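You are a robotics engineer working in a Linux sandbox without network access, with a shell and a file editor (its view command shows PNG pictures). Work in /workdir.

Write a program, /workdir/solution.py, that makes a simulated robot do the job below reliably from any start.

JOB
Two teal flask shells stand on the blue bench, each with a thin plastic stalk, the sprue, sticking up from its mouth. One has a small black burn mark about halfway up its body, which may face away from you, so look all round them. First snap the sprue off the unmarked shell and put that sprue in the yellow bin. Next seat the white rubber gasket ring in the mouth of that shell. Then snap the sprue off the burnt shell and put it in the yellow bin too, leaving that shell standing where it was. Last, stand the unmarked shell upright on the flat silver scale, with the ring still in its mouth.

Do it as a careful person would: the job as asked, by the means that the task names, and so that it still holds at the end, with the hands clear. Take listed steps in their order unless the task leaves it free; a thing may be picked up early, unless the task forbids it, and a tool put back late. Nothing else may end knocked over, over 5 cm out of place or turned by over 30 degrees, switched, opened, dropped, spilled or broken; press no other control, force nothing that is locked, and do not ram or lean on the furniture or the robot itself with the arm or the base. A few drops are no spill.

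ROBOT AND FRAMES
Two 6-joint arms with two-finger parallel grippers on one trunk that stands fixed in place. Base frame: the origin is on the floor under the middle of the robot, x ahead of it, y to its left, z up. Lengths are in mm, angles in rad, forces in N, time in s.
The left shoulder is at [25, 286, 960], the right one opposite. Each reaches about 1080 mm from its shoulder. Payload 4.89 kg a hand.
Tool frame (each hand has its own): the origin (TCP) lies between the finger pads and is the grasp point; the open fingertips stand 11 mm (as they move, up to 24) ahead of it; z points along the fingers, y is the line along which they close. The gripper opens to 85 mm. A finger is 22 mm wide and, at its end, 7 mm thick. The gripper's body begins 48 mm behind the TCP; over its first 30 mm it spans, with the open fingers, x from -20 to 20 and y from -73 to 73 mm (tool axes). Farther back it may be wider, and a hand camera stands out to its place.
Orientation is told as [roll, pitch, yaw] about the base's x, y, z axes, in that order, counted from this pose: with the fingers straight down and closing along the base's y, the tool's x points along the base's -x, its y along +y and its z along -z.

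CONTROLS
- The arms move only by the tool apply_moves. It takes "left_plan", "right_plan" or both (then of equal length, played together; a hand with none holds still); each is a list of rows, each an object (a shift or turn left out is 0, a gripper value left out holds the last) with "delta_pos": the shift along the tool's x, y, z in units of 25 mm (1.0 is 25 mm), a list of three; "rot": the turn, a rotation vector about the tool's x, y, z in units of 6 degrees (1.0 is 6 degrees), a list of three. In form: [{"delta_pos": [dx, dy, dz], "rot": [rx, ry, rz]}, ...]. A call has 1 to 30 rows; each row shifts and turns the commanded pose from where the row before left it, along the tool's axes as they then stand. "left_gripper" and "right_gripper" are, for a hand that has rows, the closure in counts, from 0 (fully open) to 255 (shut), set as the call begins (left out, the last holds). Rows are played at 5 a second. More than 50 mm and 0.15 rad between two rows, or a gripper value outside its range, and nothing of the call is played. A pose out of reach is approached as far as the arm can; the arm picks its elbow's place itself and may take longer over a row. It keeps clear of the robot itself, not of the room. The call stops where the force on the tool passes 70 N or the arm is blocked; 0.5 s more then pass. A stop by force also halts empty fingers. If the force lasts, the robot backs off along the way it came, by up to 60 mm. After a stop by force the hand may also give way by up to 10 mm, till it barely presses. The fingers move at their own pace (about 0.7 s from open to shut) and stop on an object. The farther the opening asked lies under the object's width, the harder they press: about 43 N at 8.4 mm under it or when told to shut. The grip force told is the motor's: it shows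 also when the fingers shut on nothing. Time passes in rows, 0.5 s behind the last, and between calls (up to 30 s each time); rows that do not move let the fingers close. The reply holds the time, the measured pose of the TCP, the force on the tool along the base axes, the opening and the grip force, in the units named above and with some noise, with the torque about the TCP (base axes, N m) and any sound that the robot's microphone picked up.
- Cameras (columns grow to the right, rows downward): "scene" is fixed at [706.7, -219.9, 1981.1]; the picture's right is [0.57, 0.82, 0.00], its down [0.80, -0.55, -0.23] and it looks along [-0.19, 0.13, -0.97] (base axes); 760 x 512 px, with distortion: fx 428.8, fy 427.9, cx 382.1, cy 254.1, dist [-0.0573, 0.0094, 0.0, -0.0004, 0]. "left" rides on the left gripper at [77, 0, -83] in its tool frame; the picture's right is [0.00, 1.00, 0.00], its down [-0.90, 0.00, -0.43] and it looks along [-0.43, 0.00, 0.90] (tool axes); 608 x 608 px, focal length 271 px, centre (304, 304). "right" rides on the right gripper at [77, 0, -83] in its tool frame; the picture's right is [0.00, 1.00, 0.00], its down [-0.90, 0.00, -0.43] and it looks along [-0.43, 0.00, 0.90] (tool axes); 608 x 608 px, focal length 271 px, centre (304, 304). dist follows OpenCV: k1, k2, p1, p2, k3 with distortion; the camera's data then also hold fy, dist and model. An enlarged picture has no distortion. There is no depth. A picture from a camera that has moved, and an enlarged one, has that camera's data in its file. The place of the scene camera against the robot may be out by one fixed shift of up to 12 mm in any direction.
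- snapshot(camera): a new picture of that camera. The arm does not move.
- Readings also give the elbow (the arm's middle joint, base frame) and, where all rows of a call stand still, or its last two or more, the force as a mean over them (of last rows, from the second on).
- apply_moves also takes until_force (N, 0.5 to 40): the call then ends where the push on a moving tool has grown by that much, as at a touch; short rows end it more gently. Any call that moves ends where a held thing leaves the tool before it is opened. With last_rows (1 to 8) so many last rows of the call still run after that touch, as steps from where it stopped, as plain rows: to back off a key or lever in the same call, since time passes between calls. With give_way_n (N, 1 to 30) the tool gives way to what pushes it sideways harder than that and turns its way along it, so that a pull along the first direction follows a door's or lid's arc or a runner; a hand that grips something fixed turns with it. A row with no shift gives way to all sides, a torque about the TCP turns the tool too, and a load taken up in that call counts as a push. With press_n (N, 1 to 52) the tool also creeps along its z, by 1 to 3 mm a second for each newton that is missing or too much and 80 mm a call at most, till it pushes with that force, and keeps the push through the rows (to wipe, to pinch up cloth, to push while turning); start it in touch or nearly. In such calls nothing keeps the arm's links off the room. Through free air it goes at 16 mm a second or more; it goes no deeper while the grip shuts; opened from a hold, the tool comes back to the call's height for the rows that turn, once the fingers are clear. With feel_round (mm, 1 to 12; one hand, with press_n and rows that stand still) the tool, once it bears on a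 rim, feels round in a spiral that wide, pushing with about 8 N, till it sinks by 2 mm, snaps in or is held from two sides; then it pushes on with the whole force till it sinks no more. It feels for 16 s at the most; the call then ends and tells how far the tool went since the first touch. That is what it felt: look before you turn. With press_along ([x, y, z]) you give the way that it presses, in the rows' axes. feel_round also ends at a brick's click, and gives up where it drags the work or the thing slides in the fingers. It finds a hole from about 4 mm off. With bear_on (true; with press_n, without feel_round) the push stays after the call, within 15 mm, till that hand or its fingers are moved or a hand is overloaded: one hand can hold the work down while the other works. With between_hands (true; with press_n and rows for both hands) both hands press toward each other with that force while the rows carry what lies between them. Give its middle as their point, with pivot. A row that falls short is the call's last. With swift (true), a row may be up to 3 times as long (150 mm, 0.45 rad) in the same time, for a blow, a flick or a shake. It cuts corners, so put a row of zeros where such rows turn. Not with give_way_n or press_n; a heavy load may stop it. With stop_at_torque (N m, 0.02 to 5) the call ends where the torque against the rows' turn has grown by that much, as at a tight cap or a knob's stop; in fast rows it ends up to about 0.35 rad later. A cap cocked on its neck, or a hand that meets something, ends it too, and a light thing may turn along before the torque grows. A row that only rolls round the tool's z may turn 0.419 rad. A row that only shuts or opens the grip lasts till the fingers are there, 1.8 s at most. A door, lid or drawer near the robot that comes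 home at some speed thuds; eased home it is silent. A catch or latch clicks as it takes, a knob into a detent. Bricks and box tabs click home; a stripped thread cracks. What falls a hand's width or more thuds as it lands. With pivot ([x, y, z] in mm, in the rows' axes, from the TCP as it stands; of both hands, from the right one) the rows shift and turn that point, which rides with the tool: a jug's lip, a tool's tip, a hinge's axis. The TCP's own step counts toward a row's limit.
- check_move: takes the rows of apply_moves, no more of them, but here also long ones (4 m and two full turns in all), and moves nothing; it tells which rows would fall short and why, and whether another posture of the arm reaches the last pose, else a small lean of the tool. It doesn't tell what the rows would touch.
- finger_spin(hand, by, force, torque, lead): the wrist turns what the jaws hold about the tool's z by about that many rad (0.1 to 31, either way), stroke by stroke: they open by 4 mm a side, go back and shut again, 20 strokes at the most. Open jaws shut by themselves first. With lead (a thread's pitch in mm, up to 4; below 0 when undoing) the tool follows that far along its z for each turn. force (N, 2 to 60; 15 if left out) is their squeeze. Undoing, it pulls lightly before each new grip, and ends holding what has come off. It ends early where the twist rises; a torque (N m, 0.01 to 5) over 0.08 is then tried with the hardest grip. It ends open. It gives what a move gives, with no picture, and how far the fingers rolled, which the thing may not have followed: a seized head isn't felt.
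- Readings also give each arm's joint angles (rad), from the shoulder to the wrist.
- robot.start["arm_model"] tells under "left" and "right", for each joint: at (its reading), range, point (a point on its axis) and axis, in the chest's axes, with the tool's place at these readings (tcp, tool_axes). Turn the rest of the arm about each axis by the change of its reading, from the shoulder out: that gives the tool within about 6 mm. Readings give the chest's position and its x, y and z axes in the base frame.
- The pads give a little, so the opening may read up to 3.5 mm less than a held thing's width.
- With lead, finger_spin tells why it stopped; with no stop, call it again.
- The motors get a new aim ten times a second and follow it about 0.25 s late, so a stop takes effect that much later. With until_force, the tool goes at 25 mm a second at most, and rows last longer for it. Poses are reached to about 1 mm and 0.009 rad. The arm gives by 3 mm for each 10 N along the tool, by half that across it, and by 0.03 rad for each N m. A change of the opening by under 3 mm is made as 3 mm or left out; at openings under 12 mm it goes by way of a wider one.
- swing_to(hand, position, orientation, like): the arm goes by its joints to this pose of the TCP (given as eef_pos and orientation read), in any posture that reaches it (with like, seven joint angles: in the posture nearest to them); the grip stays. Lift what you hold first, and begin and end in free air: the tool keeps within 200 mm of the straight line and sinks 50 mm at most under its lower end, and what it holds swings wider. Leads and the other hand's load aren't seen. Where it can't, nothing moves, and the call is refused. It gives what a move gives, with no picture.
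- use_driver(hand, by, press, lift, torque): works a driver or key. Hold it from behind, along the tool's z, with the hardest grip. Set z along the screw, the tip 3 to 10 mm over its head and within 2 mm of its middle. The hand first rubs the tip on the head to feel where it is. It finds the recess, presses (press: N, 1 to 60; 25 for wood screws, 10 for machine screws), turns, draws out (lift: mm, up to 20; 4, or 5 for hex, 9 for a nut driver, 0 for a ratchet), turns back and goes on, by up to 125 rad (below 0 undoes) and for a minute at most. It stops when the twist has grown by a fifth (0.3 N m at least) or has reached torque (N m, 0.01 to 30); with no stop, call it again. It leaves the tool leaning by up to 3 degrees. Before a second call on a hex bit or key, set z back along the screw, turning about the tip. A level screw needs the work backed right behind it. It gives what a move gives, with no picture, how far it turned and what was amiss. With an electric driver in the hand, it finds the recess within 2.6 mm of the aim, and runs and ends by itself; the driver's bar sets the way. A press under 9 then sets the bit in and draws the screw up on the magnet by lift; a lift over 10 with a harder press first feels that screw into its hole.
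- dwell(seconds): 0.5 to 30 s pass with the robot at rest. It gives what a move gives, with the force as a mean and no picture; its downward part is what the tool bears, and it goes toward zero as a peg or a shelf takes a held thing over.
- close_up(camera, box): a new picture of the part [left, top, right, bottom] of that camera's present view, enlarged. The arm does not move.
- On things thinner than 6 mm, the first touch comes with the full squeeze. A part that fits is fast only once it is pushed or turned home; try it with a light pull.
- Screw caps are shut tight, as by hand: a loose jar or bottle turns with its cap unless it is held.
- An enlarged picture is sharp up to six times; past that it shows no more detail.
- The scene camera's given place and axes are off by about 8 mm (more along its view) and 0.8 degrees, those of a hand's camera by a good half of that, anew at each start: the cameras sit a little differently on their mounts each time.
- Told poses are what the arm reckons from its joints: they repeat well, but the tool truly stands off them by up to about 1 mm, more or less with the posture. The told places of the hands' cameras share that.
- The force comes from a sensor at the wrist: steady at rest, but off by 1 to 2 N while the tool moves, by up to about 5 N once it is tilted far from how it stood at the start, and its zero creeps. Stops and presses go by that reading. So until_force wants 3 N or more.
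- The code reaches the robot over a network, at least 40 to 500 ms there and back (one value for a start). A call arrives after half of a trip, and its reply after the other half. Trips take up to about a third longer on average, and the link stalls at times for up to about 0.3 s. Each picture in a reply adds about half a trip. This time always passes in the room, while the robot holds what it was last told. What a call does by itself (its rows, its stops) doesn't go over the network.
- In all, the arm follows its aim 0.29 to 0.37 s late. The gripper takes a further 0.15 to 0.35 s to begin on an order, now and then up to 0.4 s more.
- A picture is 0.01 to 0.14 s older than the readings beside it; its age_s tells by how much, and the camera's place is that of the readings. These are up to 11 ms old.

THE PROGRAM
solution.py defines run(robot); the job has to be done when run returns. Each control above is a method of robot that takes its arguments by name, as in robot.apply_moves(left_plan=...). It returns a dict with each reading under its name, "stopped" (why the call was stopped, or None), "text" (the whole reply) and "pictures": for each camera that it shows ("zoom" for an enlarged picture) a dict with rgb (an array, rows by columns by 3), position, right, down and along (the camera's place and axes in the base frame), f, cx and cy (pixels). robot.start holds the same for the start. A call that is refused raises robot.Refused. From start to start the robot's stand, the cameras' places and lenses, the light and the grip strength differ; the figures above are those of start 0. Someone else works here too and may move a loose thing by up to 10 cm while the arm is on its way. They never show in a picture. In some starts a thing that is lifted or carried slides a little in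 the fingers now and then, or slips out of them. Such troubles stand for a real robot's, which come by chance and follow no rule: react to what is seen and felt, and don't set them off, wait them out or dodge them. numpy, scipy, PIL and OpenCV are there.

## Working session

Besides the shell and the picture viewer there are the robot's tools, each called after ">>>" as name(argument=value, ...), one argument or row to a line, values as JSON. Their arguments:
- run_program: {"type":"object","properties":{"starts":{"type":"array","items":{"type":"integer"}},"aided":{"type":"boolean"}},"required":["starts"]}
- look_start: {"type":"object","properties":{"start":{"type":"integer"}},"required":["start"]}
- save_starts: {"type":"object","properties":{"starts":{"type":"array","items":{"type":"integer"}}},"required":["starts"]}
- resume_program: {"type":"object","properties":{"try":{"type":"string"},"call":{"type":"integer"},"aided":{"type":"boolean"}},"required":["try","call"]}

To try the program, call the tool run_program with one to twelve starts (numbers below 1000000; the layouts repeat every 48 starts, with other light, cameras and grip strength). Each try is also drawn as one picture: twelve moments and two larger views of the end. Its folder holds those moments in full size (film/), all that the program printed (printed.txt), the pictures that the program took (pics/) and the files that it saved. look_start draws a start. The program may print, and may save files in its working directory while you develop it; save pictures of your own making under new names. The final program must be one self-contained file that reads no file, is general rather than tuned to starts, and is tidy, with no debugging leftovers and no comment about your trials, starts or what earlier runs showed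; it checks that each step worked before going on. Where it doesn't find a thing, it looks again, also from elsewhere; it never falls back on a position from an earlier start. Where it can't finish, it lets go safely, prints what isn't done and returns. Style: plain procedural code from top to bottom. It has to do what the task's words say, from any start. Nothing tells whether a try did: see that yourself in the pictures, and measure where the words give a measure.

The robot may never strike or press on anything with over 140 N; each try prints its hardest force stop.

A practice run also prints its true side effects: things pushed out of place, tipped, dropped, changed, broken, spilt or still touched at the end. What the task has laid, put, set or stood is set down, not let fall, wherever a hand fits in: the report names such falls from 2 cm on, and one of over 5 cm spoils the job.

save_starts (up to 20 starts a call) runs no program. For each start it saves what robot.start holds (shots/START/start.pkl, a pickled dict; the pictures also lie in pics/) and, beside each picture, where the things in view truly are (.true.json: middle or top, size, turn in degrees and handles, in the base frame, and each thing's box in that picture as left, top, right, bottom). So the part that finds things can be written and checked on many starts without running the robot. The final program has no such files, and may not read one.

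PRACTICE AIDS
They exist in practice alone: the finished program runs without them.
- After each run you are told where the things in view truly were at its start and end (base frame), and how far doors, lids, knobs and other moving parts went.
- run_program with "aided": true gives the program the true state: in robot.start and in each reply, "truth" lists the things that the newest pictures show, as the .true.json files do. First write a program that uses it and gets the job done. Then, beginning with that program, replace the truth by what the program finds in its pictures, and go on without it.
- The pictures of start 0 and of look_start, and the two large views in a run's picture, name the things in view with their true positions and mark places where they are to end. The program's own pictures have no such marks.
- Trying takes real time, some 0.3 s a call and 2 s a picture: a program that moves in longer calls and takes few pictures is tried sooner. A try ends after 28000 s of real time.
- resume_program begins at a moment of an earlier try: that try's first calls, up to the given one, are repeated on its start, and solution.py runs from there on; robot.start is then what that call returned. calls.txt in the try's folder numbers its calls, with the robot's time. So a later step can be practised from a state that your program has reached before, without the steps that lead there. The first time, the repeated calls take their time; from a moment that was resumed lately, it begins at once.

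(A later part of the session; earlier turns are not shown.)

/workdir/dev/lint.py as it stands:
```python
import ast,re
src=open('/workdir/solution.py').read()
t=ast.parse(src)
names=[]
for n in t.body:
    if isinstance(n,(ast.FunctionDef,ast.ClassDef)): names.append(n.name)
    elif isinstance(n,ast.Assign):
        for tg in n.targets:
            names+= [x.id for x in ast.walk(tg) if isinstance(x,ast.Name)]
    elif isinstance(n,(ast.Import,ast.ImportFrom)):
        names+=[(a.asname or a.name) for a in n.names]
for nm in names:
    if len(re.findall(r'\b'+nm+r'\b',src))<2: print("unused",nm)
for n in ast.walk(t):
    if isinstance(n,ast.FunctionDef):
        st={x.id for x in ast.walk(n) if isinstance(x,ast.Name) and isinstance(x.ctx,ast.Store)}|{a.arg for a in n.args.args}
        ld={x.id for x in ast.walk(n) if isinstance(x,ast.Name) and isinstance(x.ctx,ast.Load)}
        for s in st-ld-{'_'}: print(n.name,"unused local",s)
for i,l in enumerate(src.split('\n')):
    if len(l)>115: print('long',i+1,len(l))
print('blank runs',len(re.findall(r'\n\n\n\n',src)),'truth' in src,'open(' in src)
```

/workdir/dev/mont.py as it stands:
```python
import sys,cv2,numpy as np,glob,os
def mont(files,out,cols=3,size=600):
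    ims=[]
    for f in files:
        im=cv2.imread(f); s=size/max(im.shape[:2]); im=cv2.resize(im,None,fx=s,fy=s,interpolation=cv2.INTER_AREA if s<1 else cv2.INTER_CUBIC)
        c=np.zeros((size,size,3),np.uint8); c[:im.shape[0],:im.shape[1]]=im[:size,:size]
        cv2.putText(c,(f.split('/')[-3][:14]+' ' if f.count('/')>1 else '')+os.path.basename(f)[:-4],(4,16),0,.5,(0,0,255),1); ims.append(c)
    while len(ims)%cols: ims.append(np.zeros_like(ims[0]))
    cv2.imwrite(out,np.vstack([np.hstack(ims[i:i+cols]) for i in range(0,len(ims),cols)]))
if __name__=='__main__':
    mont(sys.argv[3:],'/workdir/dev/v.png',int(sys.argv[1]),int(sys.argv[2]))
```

>>> run_program(
  starts=[412,413,414,415,416,417,418,419,420,421,422,423],
)

```text
start 412: the program ran to its end; ended at 426 s after 213 calls; force stops 0; side effects: none; picture: runs/084_start412/film.png
truly, at the start (base frame, mm): untrimmed flask shell middle [635.0, 226.0, 903.0], turned -90.0 degrees; sprue middle [635.0, 250.0, 1102.0], turned -90.0 degrees; sample bin middle [630.0, 0.0, 782.0], turned 0.0 degrees; gasket ring middle [700.0, 450.0, 723.0]; shell top [635.0, 250.0, 1067.0], turned -90.0 degrees; flask shell with a black burn mark middle [635.0, -274.0, 903.0], turned -90.0 degrees; sprue middle [635.0, -250.0, 1102.0], turned -90.0 degrees; bench scale middle [890.0, -140.0, 729.0], turned -90.0 degrees
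truly, at the end (base frame, mm): untrimmed flask shell middle [888.0, -163.0, 921.0], turned -95.0 degrees; sprue middle [591.0, -17.0, 727.0], turned 165.0 degrees; sample bin middle [630.0, 0.0, 782.0], turned 0.0 degrees; gasket ring middle [890.0, -138.0, 1089.0]; shell top [890.0, -139.0, 1085.0], turned -95.0 degrees; flask shell with a black burn mark middle [634.0, -274.0, 903.0], turned -91.0 degrees; sprue middle [602.0, 8.0, 734.0], turned 119.0 degrees; bench scale middle [890.0, -140.0, 729.0], turned -90.0 degrees
truly, parts that move: power switch of the foil press turns from 0 (shut) to 90 (open) degrees: 90 at the start, 90 to 90 on the way, 90 at the end; air valve of the foil press turns from 90 (shut) to 0 (open) degrees: 0 at the start, 0 to 0 on the way, 0 at the end; bench scale tare button slides from 0 (shut) to 2 (open) mm: -0 at the start, -0 to -0 on the way, -0 at the end; stamp button of the foil press slides from 0 (shut) to 6 (open) mm: -0 at the start, -0 to -0 on the way, -0 at the end; dwell switch of the foil press turns from 0 (shut) to 90 (open) degrees: 0 at the start, 0 to 0 on the way, 0 at the end; stop button of the foil press slides from 0 (shut) to 6 (open) mm: -0 at the start, -0 to -0 on the way, -0 at the end; heat switch of the foil press turns from 0 (shut) to 90 (open) degrees: 90 at the start, 90 to 90 on the way, 90 at the end
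The job is done.

start 413: the program ran to its end; ended at 428 s after 217 calls; force stops 0; side effects: none; picture: runs/084_start413/film.png
truly, at the start (base frame, mm): untrimmed flask shell middle [635.0, 126.0, 903.0], turned -90.0 degrees; sprue middle [635.0, 150.0, 1102.0], turned -90.0 degrees; sample bin middle [630.0, -100.0, 782.0], turned 0.0 degrees; gasket ring middle [700.0, 350.0, 723.0]; shell top [635.0, 150.0, 1067.0], turned -90.0 degrees; flask shell with a black burn mark middle [635.0, -374.0, 903.0], turned -90.0 degrees; sprue middle [635.0, -350.0, 1102.0], turned -90.0 degrees; bench scale middle [890.0, -240.0, 729.0], turned -90.0 degrees
truly, at the end (base frame, mm): untrimmed flask shell middle [885.0, -257.0, 921.0], turned -105.0 degrees; sprue middle [598.0, -121.0, 727.0], turned 175.0 degrees; sample bin middle [630.0, -100.0, 782.0], turned 0.0 degrees; gasket ring middle [892.0, -234.0, 1089.0]; shell top [891.0, -234.0, 1085.0], turned -105.0 degrees; flask shell with a black burn mark middle [634.0, -374.0, 903.0], turned -90.0 degrees; sprue middle [604.0, -77.0, 727.0], turned 87.0 degrees; bench scale middle [890.0, -240.0, 729.0], turned -90.0 degrees
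truly, parts that move: power switch of the foil press turns from 0 (shut) to 90 (open) degrees: 90 at the start, 90 to 90 on the way, 90 at the end; air valve of the foil press turns from 90 (shut) to 0 (open) degrees: 0 at the start, 0 to 0 on the way, 0 at the end; bench scale tare button slides from 0 (shut) to 2 (open) mm: -0 at the start, -0 to -0 on the way, -0 at the end; stamp button of the foil press slides from 0 (shut) to 6 (open) mm: -0 at the start, -0 to -0 on the way, -0 at the end; dwell switch of the foil press turns from 0 (shut) to 90 (open) degrees: 0 at the start, 0 to 0 on the way, 0 at the end; stop button of the foil press slides from 0 (shut) to 6 (open) mm: -0 at the start, -0 to -0 on the way, -0 at the end; heat switch of the foil press turns from 0 (shut) to 90 (open) degrees: 90 at the start, 90 to 90 on the way, 90 at the end
The job is done.

start 414: the program ran to its end; ended at 370 s after 206 calls; force stops 0; side effects: none; picture: runs/084_start414/film.png
truly, at the start (base frame, mm): untrimmed flask shell middle [585.0, 176.0, 903.0], turned -90.0 degrees; sprue middle [585.0, 200.0, 1102.0], turned -90.0 degrees; sample bin middle [580.0, -50.0, 782.0], turned 0.0 degrees; gasket ring middle [650.0, 400.0, 723.0]; shell top [585.0, 200.0, 1067.0], turned -90.0 degrees; flask shell with a black burn mark middle [585.0, -324.0, 903.0], turned -90.0 degrees; sprue middle [585.0, -300.0, 1102.0], turned -90.0 degrees; bench scale middle [840.0, -190.0, 729.0], turned -90.0 degrees
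truly, at the end (base frame, mm): untrimmed flask shell middle [835.0, -209.0, 921.0], turned -92.0 degrees; sprue middle [546.0, -72.0, 727.0], turned 173.0 degrees; sample bin middle [580.0, -50.0, 782.0], turned 0.0 degrees; gasket ring middle [836.0, -185.0, 1089.0]; shell top [836.0, -185.0, 1085.0], turned -92.0 degrees; flask shell with a black burn mark middle [585.0, -324.0, 903.0], turned -90.0 degrees; sprue middle [557.0, -48.0, 734.0], turned 135.0 degrees; bench scale middle [840.0, -190.0, 729.0], turned -90.0 degrees
truly, parts that move: power switch of the foil press turns from 0 (shut) to 90 (open) degrees: 90 at the start, 90 to 90 on the way, 90 at the end; air valve of the foil press turns from 90 (shut) to 0 (open) degrees: 0 at the start, 0 to 0 on the way, 0 at the end; stamp button of the foil press slides from 0 (shut) to 6 (open) mm: -0 at the start, -0 to -0 on the way, -0 at the end; dwell switch of the foil press turns from 0 (shut) to 90 (open) degrees: 0 at the start, 0 to 0 on the way, 0 at the end; stop button of the foil press slides from 0 (shut) to 6 (open) mm: -0 at the start, -0 to -0 on the way, -0 at the end; bench scale tare button slides from 0 (shut) to 2 (open) mm: -0 at the start, -0 to -0 on the way, -0 at the end; heat switch of the foil press turns from 0 (shut) to 90 (open) degrees: 90 at the start, 90 to 90 on the way, 90 at the end
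The job is done.

start 415: the program ran to its end; ended at 461 s after 216 calls; force stops 0; side effects: none; picture: runs/084_start415/film.png
truly, at the start (base frame, mm): untrimmed flask shell middle [635.0, 176.0, 903.0], turned -90.0 degrees; sprue middle [635.0, 200.0, 1102.0], turned -90.0 degrees; sample bin middle [630.0, -50.0, 782.0], turned 0.0 degrees; gasket ring middle [700.0, 400.0, 723.0]; shell top [635.0, 200.0, 1067.0], turned -90.0 degrees; flask shell with a black burn mark middle [635.0, -324.0, 903.0], turned -90.0 degrees; sprue middle [635.0, -300.0, 1102.0], turned -90.0 degrees; bench scale middle [890.0, -190.0, 729.0], turned -90.0 degrees
truly, at the end (base frame, mm): untrimmed flask shell middle [891.0, -211.0, 921.0], turned -91.0 degrees; sprue middle [597.0, -72.0, 727.0], turned 168.0 degrees; sample bin middle [630.0, -50.0, 782.0], turned 0.0 degrees; gasket ring middle [891.0, -187.0, 1089.0]; shell top [891.0, -186.0, 1085.0], turned -91.0 degrees; flask shell with a black burn mark middle [636.0, -324.0, 903.0], turned -90.0 degrees; sprue middle [613.0, -38.0, 733.0], turned 121.0 degrees; bench scale middle [890.0, -190.0, 729.0], turned -90.0 degrees
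truly, parts that move: power switch of the foil press turns from 0 (shut) to 90 (open) degrees: 90 at the start, 90 to 90 on the way, 90 at the end; air valve of the foil press turns from 90 (shut) to 0 (open) degrees: 0 at the start, 0 to 0 on the way, 0 at the end; bench scale tare button slides from 0 (shut) to 2 (open) mm: -0 at the start, -0 to -0 on the way, -0 at the end; stamp button of the foil press slides from 0 (shut) to 6 (open) mm: -0 at the start, -0 to -0 on the way, -0 at the end; dwell switch of the foil press turns from 0 (shut) to 90 (open) degrees: 0 at the start, 0 to 0 on the way, 0 at the end; stop button of the foil press slides from 0 (shut) to 6 (open) mm: -0 at the start, -0 to -0 on the way, -0 at the end; heat switch of the foil press turns from 0 (shut) to 90 (open) degrees: 90 at the start, 90 to 90 on the way, 90 at the end
The job is done.

start 416: the program ran to its end; ended at 418 s after 226 calls; force stops 0; side effects: none; picture: runs/084_start416/film.png
truly, at the start (base frame, mm): untrimmed flask shell middle [635.0, 226.0, 903.0], turned -90.0 degrees; sprue middle [635.0, 250.0, 1102.0], turned -90.0 degrees; sample bin middle [630.0, 0.0, 782.0], turned 0.0 degrees; gasket ring middle [700.0, 450.0, 723.0]; shell top [635.0, 250.0, 1067.0], turned -90.0 degrees; flask shell with a black burn mark middle [635.0, -274.0, 903.0], turned -90.0 degrees; sprue middle [635.0, -250.0, 1102.0], turned -90.0 degrees; bench scale middle [890.0, -140.0, 729.0], turned -90.0 degrees
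truly, at the end (base frame, mm): untrimmed flask shell middle [874.0, -162.0, 921.0], turned -119.0 degrees; sprue middle [600.0, -21.0, 727.0], turned 177.0 degrees; sample bin middle [630.0, 0.0, 782.0], turned 0.0 degrees; gasket ring middle [886.0, -141.0, 1089.0]; shell top [886.0, -141.0, 1085.0], turned -119.0 degrees; flask shell with a black burn mark middle [635.0, -275.0, 903.0], turned -90.0 degrees; sprue middle [604.0, 9.0, 735.0], turned 165.0 degrees; bench scale middle [890.0, -140.0, 729.0], turned -90.0 degrees
truly, parts that move: power switch of the foil press turns from 0 (shut) to 90 (open) degrees: 90 at the start, 90 to 90 on the way, 90 at the end; air valve of the foil press turns from 90 (shut) to 0 (open) degrees: 0 at the start, 0 to 0 on the way, 0 at the end; bench scale tare button slides from 0 (shut) to 2 (open) mm: -0 at the start, -0 to -0 on the way, -0 at the end; stamp button of the foil press slides from 0 (shut) to 6 (open) mm: -0 at the start, -0 to -0 on the way, -0 at the end; dwell switch of the foil press turns from 0 (shut) to 90 (open) degrees: 0 at the start, 0 to 0 on the way, 0 at the end; stop button of the foil press slides from 0 (shut) to 6 (open) mm: -0 at the start, -0 to -0 on the way, -0 at the end; heat switch of the foil press turns from 0 (shut) to 90 (open) degrees: 90 at the start, 90 to 90 on the way, 90 at the end
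The job is done.

start 417: the program ran to its end; ended at 453 s after 220 calls; force stops 0; side effects: none; picture: runs/084_start417/film.png
truly, at the start (base frame, mm): untrimmed flask shell middle [635.0, 126.0, 903.0], turned -90.0 degrees; sprue middle [635.0, 150.0, 1102.0], turned -90.0 degrees; sample bin middle [630.0, -100.0, 782.0], turned 0.0 degrees; gasket ring middle [700.0, 350.0, 723.0]; shell top [635.0, 150.0, 1067.0], turned -90.0 degrees; flask shell with a black burn mark middle [635.0, -374.0, 903.0], turned -90.0 degrees; sprue middle [635.0, -350.0, 1102.0], turned -90.0 degrees; bench scale middle [890.0, -240.0, 729.0], turned -90.0 degrees
truly, at the end (base frame, mm): untrimmed flask shell middle [883.0, -262.0, 921.0], turned -105.0 degrees; sprue middle [599.0, -116.0, 727.0], turned 174.0 degrees; sample bin middle [630.0, -100.0, 782.0], turned 0.0 degrees; gasket ring middle [890.0, -239.0, 1089.0]; shell top [890.0, -239.0, 1085.0], turned -105.0 degrees; flask shell with a black burn mark middle [635.0, -375.0, 903.0], turned -90.0 degrees; sprue middle [601.0, -73.0, 727.0], turned 83.0 degrees; bench scale middle [890.0, -240.0, 729.0], turned -90.0 degrees
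truly, parts that move: power switch of the foil press turns from 0 (shut) to 90 (open) degrees: 90 at the start, 90 to 90 on the way, 90 at the end; air valve of the foil press turns from 90 (shut) to 0 (open) degrees: 0 at the start, 0 to 0 on the way, 0 at the end; bench scale tare button slides from 0 (shut) to 2 (open) mm: -0 at the start, -0 to -0 on the way, -0 at the end; stamp button of the foil press slides from 0 (shut) to 6 (open) mm: -0 at the start, -0 to -0 on the way, -0 at the end; dwell switch of the foil press turns from 0 (shut) to 90 (open) degrees: 0 at the start, 0 to 0 on the way, 0 at the end; stop button of the foil press slides from 0 (shut) to 6 (open) mm: -0 at the start, -0 to -0 on the way, -0 at the end; heat switch of the foil press turns from 0 (shut) to 90 (open) degrees: 90 at the start, 90 to 90 on the way, 90 at the end
The job is done.

start 418: the program ran to its end; ended at 409 s after 218 calls; force stops 0; side effects: none; picture: runs/084_start418/film.png
truly, at the start (base frame, mm): untrimmed flask shell middle [585.0, 176.0, 903.0], turned -90.0 degrees; sprue middle [585.0, 200.0, 1102.0], turned -90.0 degrees; sample bin middle [580.0, -50.0, 782.0], turned 0.0 degrees; gasket ring middle [650.0, 400.0, 723.0]; shell top [585.0, 200.0, 1067.0], turned -90.0 degrees; flask shell with a black burn mark middle [585.0, -324.0, 903.0], turned -90.0 degrees; sprue middle [585.0, -300.0, 1102.0], turned -90.0 degrees; bench scale middle [840.0, -190.0, 729.0], turned -90.0 degrees
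truly, at the end (base frame, mm): untrimmed flask shell middle [836.0, -212.0, 921.0], turned -91.0 degrees; sprue middle [546.0, -67.0, 727.0], turned 175.0 degrees; sample bin middle [580.0, -50.0, 782.0], turned 0.0 degrees; gasket ring middle [836.0, -188.0, 1089.0]; shell top [836.0, -188.0, 1085.0], turned -91.0 degrees; flask shell with a black burn mark middle [584.0, -325.0, 903.0], turned -90.0 degrees; sprue middle [556.0, -39.0, 735.0], turned 154.0 degrees; bench scale middle [840.0, -190.0, 729.0], turned -90.0 degrees
truly, parts that move: power switch of the foil press turns from 0 (shut) to 90 (open) degrees: 90 at the start, 90 to 90 on the way, 90 at the end; air valve of the foil press turns from 90 (shut) to 0 (open) degrees: 0 at the start, 0 to 0 on the way, 0 at the end; stamp button of the foil press slides from 0 (shut) to 6 (open) mm: -0 at the start, -0 to -0 on the way, -0 at the end; dwell switch of the foil press turns from 0 (shut) to 90 (open) degrees: 0 at the start, 0 to 0 on the way, 0 at the end; stop button of the foil press slides from 0 (shut) to 6 (open) mm: -0 at the start, -0 to -0 on the way, -0 at the end; bench scale tare button slides from 0 (shut) to 2 (open) mm: -0 at the start, -0 to -0 on the way, -0 at the end; heat switch of the foil press turns from 0 (shut) to 90 (open) degrees: 90 at the start, 90 to 90 on the way, 90 at the end
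The job is done.

start 419: the program ran to its end; ended at 483 s after 212 calls; force stops 0; side effects: none; picture: runs/084_start419/film.png
truly, at the start (base frame, mm): untrimmed flask shell middle [635.0, 176.0, 903.0], turned -90.0 degrees; sprue middle [635.0, 200.0, 1102.0], turned -90.0 degrees; sample bin middle [630.0, -50.0, 782.0], turned 0.0 degrees; gasket ring middle [700.0, 400.0, 723.0]; shell top [635.0, 200.0, 1067.0], turned -90.0 degrees; flask shell with a black burn mark middle [635.0, -324.0, 903.0], turned -90.0 degrees; sprue middle [635.0, -300.0, 1102.0], turned -90.0 degrees; bench scale middle [890.0, -190.0, 729.0], turned -90.0 degrees
truly, at the end (base frame, mm): untrimmed flask shell middle [886.0, -214.0, 921.0], turned -91.0 degrees; sprue middle [594.0, -66.0, 727.0], turned 175.0 degrees; sample bin middle [630.0, -50.0, 782.0], turned 0.0 degrees; gasket ring middle [887.0, -189.0, 1089.0]; shell top [887.0, -190.0, 1085.0], turned -91.0 degrees; flask shell with a black burn mark middle [635.0, -324.0, 903.0], turned -90.0 degrees; sprue middle [615.0, -35.0, 733.0], turned 144.0 degrees; bench scale middle [890.0, -190.0, 729.0], turned -90.0 degrees
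truly, parts that move: power switch of the foil press turns from 0 (shut) to 90 (open) degrees: 90 at the start, 90 to 90 on the way, 90 at the end; air valve of the foil press turns from 90 (shut) to 0 (open) degrees: 0 at the start, 0 to 0 on the way, 0 at the end; bench scale tare button slides from 0 (shut) to 2 (open) mm: -0 at the start, -0 to -0 on the way, -0 at the end; stamp button of the foil press slides from 0 (shut) to 6 (open) mm: -0 at the start, -0 to -0 on the way, -0 at the end; dwell switch of the foil press turns from 0 (shut) to 90 (open) degrees: 0 at the start, 0 to 0 on the way, 0 at the end; stop button of the foil press slides from 0 (shut) to 6 (open) mm: -0 at the start, -0 to -0 on the way, -0 at the end; heat switch of the foil press turns from 0 (shut) to 90 (open) degrees: 90 at the start, 90 to 90 on the way, 90 at the end
The job is done.

start 420: the program ran to its end; ended at 461 s after 214 calls; force stops 0; side effects: none; picture: runs/084_start420/film.png
truly, at the start (base frame, mm): untrimmed flask shell middle [635.0, 226.0, 903.0], turned -90.0 degrees; sprue middle [635.0, 250.0, 1102.0], turned -90.0 degrees; sample bin middle [630.0, 0.0, 782.0], turned 0.0 degrees; gasket ring middle [700.0, 450.0, 723.0]; shell top [635.0, 250.0, 1067.0], turned -90.0 degrees; flask shell with a black burn mark middle [635.0, -274.0, 903.0], turned -90.0 degrees; sprue middle [635.0, -250.0, 1102.0], turned -90.0 degrees; bench scale middle [890.0, -140.0, 729.0], turned -90.0 degrees
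truly, at the end (base frame, mm): untrimmed flask shell middle [882.0, -162.0, 921.0], turned -105.0 degrees; sprue middle [608.0, -19.0, 727.0], turned -173.0 degrees; sample bin middle [630.0, 0.0, 782.0], turned 0.0 degrees; gasket ring middle [888.0, -138.0, 1089.0]; shell top [888.0, -138.0, 1085.0], turned -105.0 degrees; flask shell with a black burn mark middle [636.0, -274.0, 903.0], turned -90.0 degrees; sprue middle [603.0, 17.0, 734.0], turned 117.0 degrees; bench scale middle [890.0, -140.0, 729.0], turned -90.0 degrees
truly, parts that move: power switch of the foil press turns from 0 (shut) to 90 (open) degrees: 90 at the start, 90 to 90 on the way, 90 at the end; air valve of the foil press turns from 90 (shut) to 0 (open) degrees: 0 at the start, 0 to 0 on the way, 0 at the end; bench scale tare button slides from 0 (shut) to 2 (open) mm: -0 at the start, -0 to -0 on the way, -0 at the end; stamp button of the foil press slides from 0 (shut) to 6 (open) mm: -0 at the start, -0 to -0 on the way, -0 at the end; dwell switch of the foil press turns from 0 (shut) to 90 (open) degrees: 0 at the start, 0 to 0 on the way, 0 at the end; stop button of the foil press slides from 0 (shut) to 6 (open) mm: -0 at the start, -0 to -0 on the way, -0 at the end; heat switch of the foil press turns from 0 (shut) to 90 (open) degrees: 90 at the start, 90 to 90 on the way, 90 at the end; heated die of the foil press slides from 0 (shut) to 56 (open) mm: -0 at the start, -0 to -0 on the way, -0 at the end
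The job is done.

start 421: the program ran to its end; ended at 405 s after 219 calls; force stops 0; side effects: none; picture: runs/084_start421/film.png
truly, at the start (base frame, mm): untrimmed flask shell middle [635.0, 126.0, 903.0], turned -90.0 degrees; sprue middle [635.0, 150.0, 1102.0], turned -90.0 degrees; sample bin middle [630.0, -100.0, 782.0], turned 0.0 degrees; gasket ring middle [700.0, 350.0, 723.0]; shell top [635.0, 150.0, 1067.0], turned -90.0 degrees; flask shell with a black burn mark middle [635.0, -374.0, 903.0], turned -90.0 degrees; sprue middle [635.0, -350.0, 1102.0], turned -90.0 degrees; bench scale middle [890.0, -240.0, 729.0], turned -90.0 degrees
truly, at the end (base frame, mm): untrimmed flask shell middle [882.0, -262.0, 921.0], turned -105.0 degrees; sprue middle [598.0, -118.0, 727.0], turned 177.0 degrees; sample bin middle [630.0, -100.0, 782.0], turned 0.0 degrees; gasket ring middle [888.0, -239.0, 1089.0]; shell top [888.0, -239.0, 1085.0], turned -105.0 degrees; flask shell with a black burn mark middle [635.0, -374.0, 903.0], turned -90.0 degrees; sprue middle [610.0, -73.0, 727.0], turned 82.0 degrees; bench scale middle [890.0, -240.0, 729.0], turned -90.0 degrees
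truly, parts that move: power switch of the foil press turns from 0 (shut) to 90 (open) degrees: 90 at the start, 90 to 90 on the way, 90 at the end; air valve of the foil press turns from 90 (shut) to 0 (open) degrees: 0 at the start, 0 to 0 on the way, 0 at the end; bench scale tare button slides from 0 (shut) to 2 (open) mm: -0 at the start, -0 to -0 on the way, -0 at the end; stamp button of the foil press slides from 0 (shut) to 6 (open) mm: -0 at the start, -0 to -0 on the way, -0 at the end; dwell switch of the foil press turns from 0 (shut) to 90 (open) degrees: 0 at the start, 0 to 0 on the way, 0 at the end; stop button of the foil press slides from 0 (shut) to 6 (open) mm: -0 at the start, -0 to -0 on the way, -0 at the end; heat switch of the foil press turns from 0 (shut) to 90 (open) degrees: 90 at the start, 90 to 90 on the way, 90 at the end
The job is done.

start 422: the program ran to its end; ended at 429 s after 218 calls; force stops 0; side effects: none; picture: runs/084_start422/film.png
truly, at the start (base frame, mm): untrimmed flask shell middle [635.0, 176.0, 903.0], turned -90.0 degrees; sprue middle [635.0, 200.0, 1102.0], turned -90.0 degrees; sample bin middle [630.0, -50.0, 782.0], turned 0.0 degrees; gasket ring middle [700.0, 400.0, 723.0]; shell top [635.0, 200.0, 1067.0], turned -90.0 degrees; flask shell with a black burn mark middle [635.0, -324.0, 903.0], turned -90.0 degrees; sprue middle [635.0, -300.0, 1102.0], turned -90.0 degrees; bench scale middle [890.0, -190.0, 729.0], turned -90.0 degrees
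truly, at the end (base frame, mm): untrimmed flask shell middle [888.0, -213.0, 921.0], turned -89.0 degrees; sprue middle [609.0, -74.0, 727.0], turned -179.0 degrees; sample bin middle [630.0, -50.0, 782.0], turned 0.0 degrees; gasket ring middle [888.0, -189.0, 1089.0]; shell top [888.0, -189.0, 1085.0], turned -89.0 degrees; flask shell with a black burn mark middle [635.0, -324.0, 903.0], turned -90.0 degrees; sprue middle [610.0, -39.0, 734.0], turned 121.0 degrees; bench scale middle [890.0, -190.0, 729.0], turned -90.0 degrees
truly, parts that move: power switch of the foil press turns from 0 (shut) to 90 (open) degrees: 90 at the start, 90 to 90 on the way, 90 at the end; air valve of the foil press turns from 90 (shut) to 0 (open) degrees: 0 at the start, 0 to 0 on the way, 0 at the end; bench scale tare button slides from 0 (shut) to 2 (open) mm: -0 at the start, -0 to -0 on the way, -0 at the end; stamp button of the foil press slides from 0 (shut) to 6 (open) mm: -0 at the start, -0 to -0 on the way, -0 at the end; dwell switch of the foil press turns from 0 (shut) to 90 (open) degrees: 0 at the start, 0 to 0 on the way, 0 at the end; stop button of the foil press slides from 0 (shut) to 6 (open) mm: -0 at the start, -0 to -0 on the way, -0 at the end; heat switch of the foil press turns from 0 (shut) to 90 (open) degrees: 90 at the start, 90 to 90 on the way, 90 at the end
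The job is done.

start 423: the program ran to its end; ended at 462 s after 219 calls; force stops 0; side effects: none; picture: runs/084_start423/film.png
truly, at the start (base frame, mm): untrimmed flask shell middle [635.0, 226.0, 903.0], turned -90.0 degrees; sprue middle [635.0, 250.0, 1102.0], turned -90.0 degrees; sample bin middle [630.0, 0.0, 782.0], turned 0.0 degrees; gasket ring middle [700.0, 450.0, 723.0]; shell top [635.0, 250.0, 1067.0], turned -90.0 degrees; flask shell with a black burn mark middle [635.0, -274.0, 903.0], turned -90.0 degrees; sprue middle [635.0, -250.0, 1102.0], turned -90.0 degrees; bench scale middle [890.0, -140.0, 729.0], turned -90.0 degrees
truly, at the end (base frame, mm): untrimmed flask shell middle [883.0, -163.0, 921.0], turned -106.0 degrees; sprue middle [606.0, -20.0, 727.0], turned -178.0 degrees; sample bin middle [630.0, 0.0, 782.0], turned 0.0 degrees; gasket ring middle [890.0, -140.0, 1089.0]; shell top [890.0, -140.0, 1085.0], turned -106.0 degrees; flask shell with a black burn mark middle [635.0, -274.0, 903.0], turned -90.0 degrees; sprue middle [613.0, -2.0, 733.0], turned 122.0 degrees; bench scale middle [890.0, -140.0, 729.0], turned -90.0 degrees
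truly, parts that move: power switch of the foil press turns from 0 (shut) to 90 (open) degrees: 90 at the start, 90 to 90 on the way, 90 at the end; air valve of the foil press turns from 90 (shut) to 0 (open) degrees: 0 at the start, 0 to 0 on the way, 0 at the end; bench scale tare button slides from 0 (shut) to 2 (open) mm: -0 at the start, -0 to -0 on the way, -0 at the end; stamp button of the foil press slides from 0 (shut) to 6 (open) mm: -0 at the start, -0 to -0 on the way, -0 at the end; dwell switch of the foil press turns from 0 (shut) to 90 (open) degrees: 0 at the start, 0 to 0 on the way, 0 at the end; stop button of the foil press slides from 0 (shut) to 6 (open) mm: -0 at the start, -0 to -0 on the way, -0 at the end; heat switch of the foil press turns from 0 (shut) to 90 (open) degrees: 90 at the start, 90 to 90 on the way, 90 at the end
The job is done.
```

```bash
cd /workdir && cmp solution.py runs/084_start423/solution.py && echo same; python3 dev/lint.py; F=""; G=""; for s in $(seq 412 423); do L=($(ls runs/084_start$s/pics/*zoom.png)); n=${#L[@]}; echo -n "$s:$(ls runs/084_start$s/pics/*.png | wc -l) "; F="$F ${L[$((n-1))]}"; G="$G ${L[$((n-3))]}"; done; python3 dev/mont.py 6 270 $F $G
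```

```text
same
blank runs 0 False False
412:57 413:57 414:57 415:57 416:57 417:57 418:57 419:57 420:58 421:57 422:57 423:57 
```

View /workdir/dev/v.png

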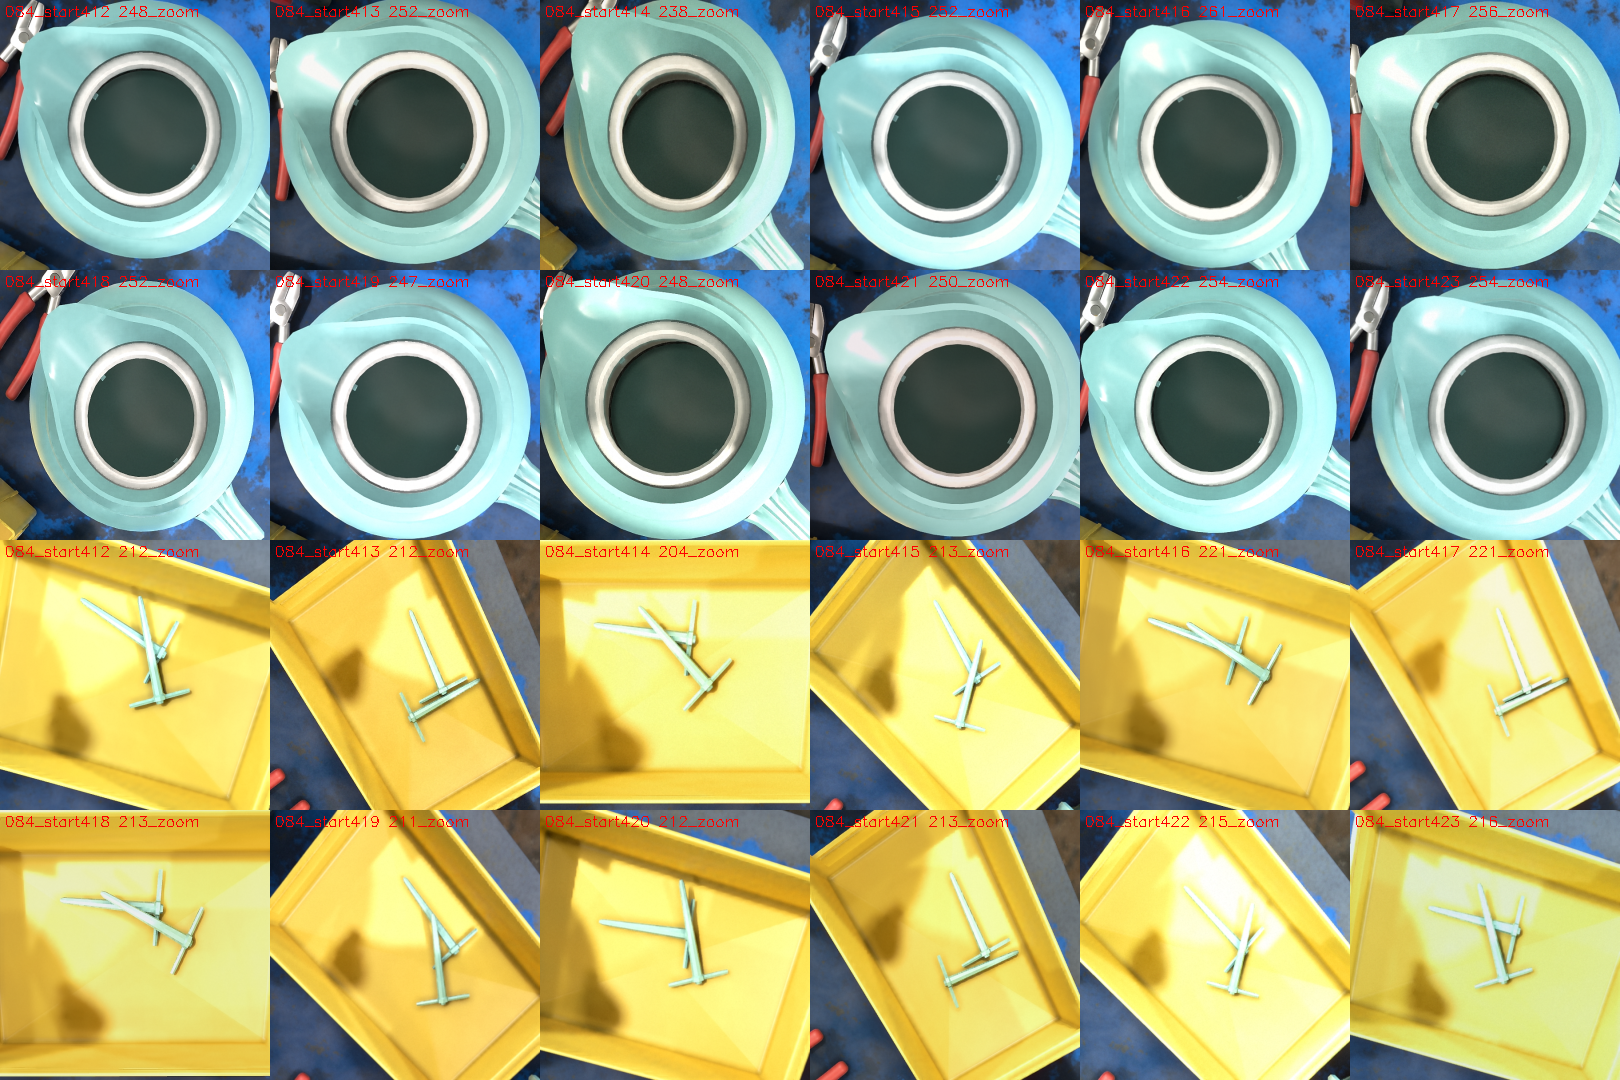

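View /workdir/runs/084_start416/film.png

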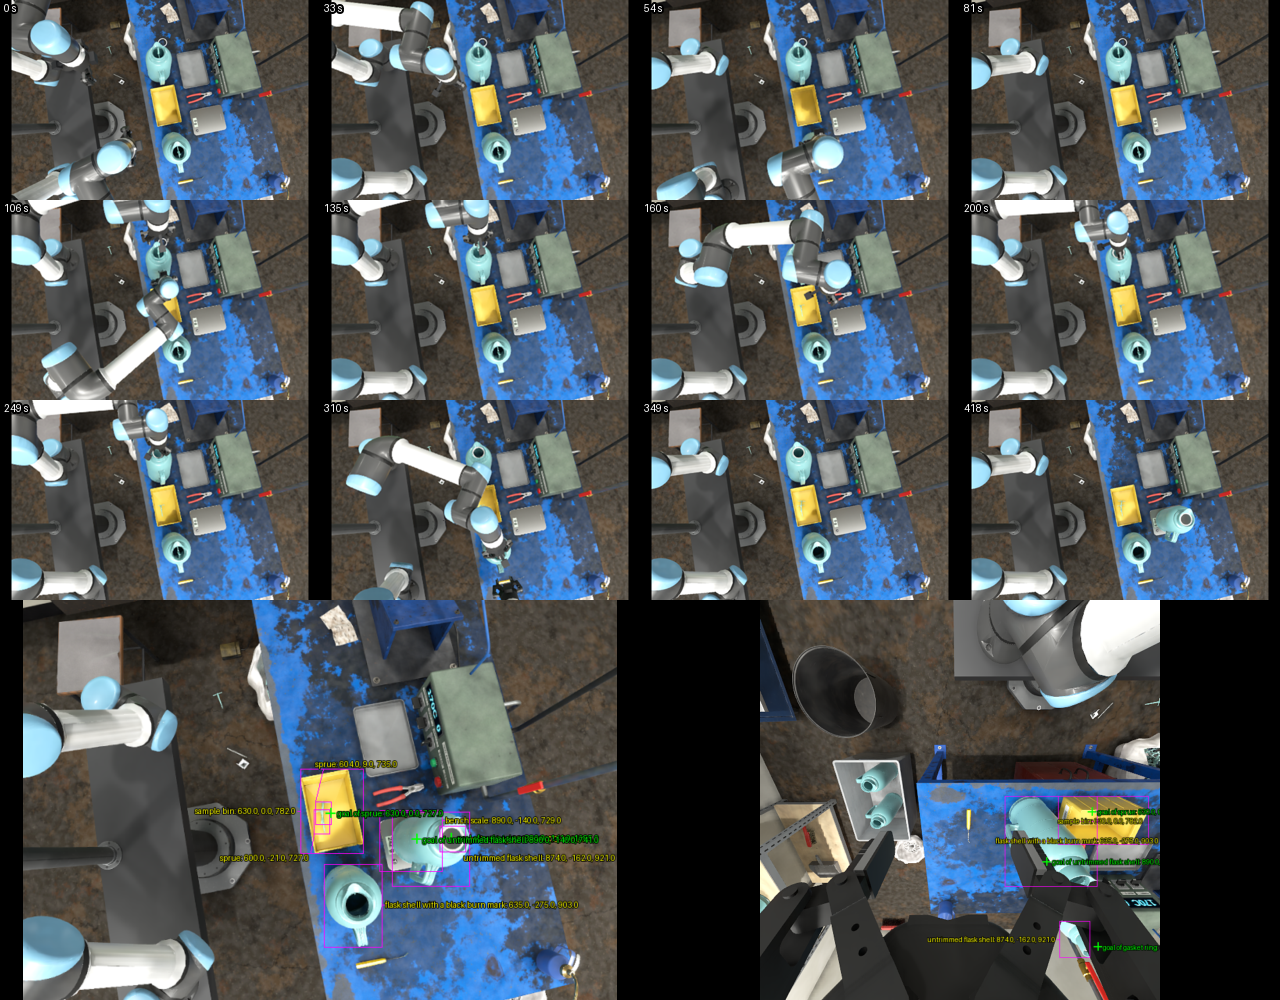

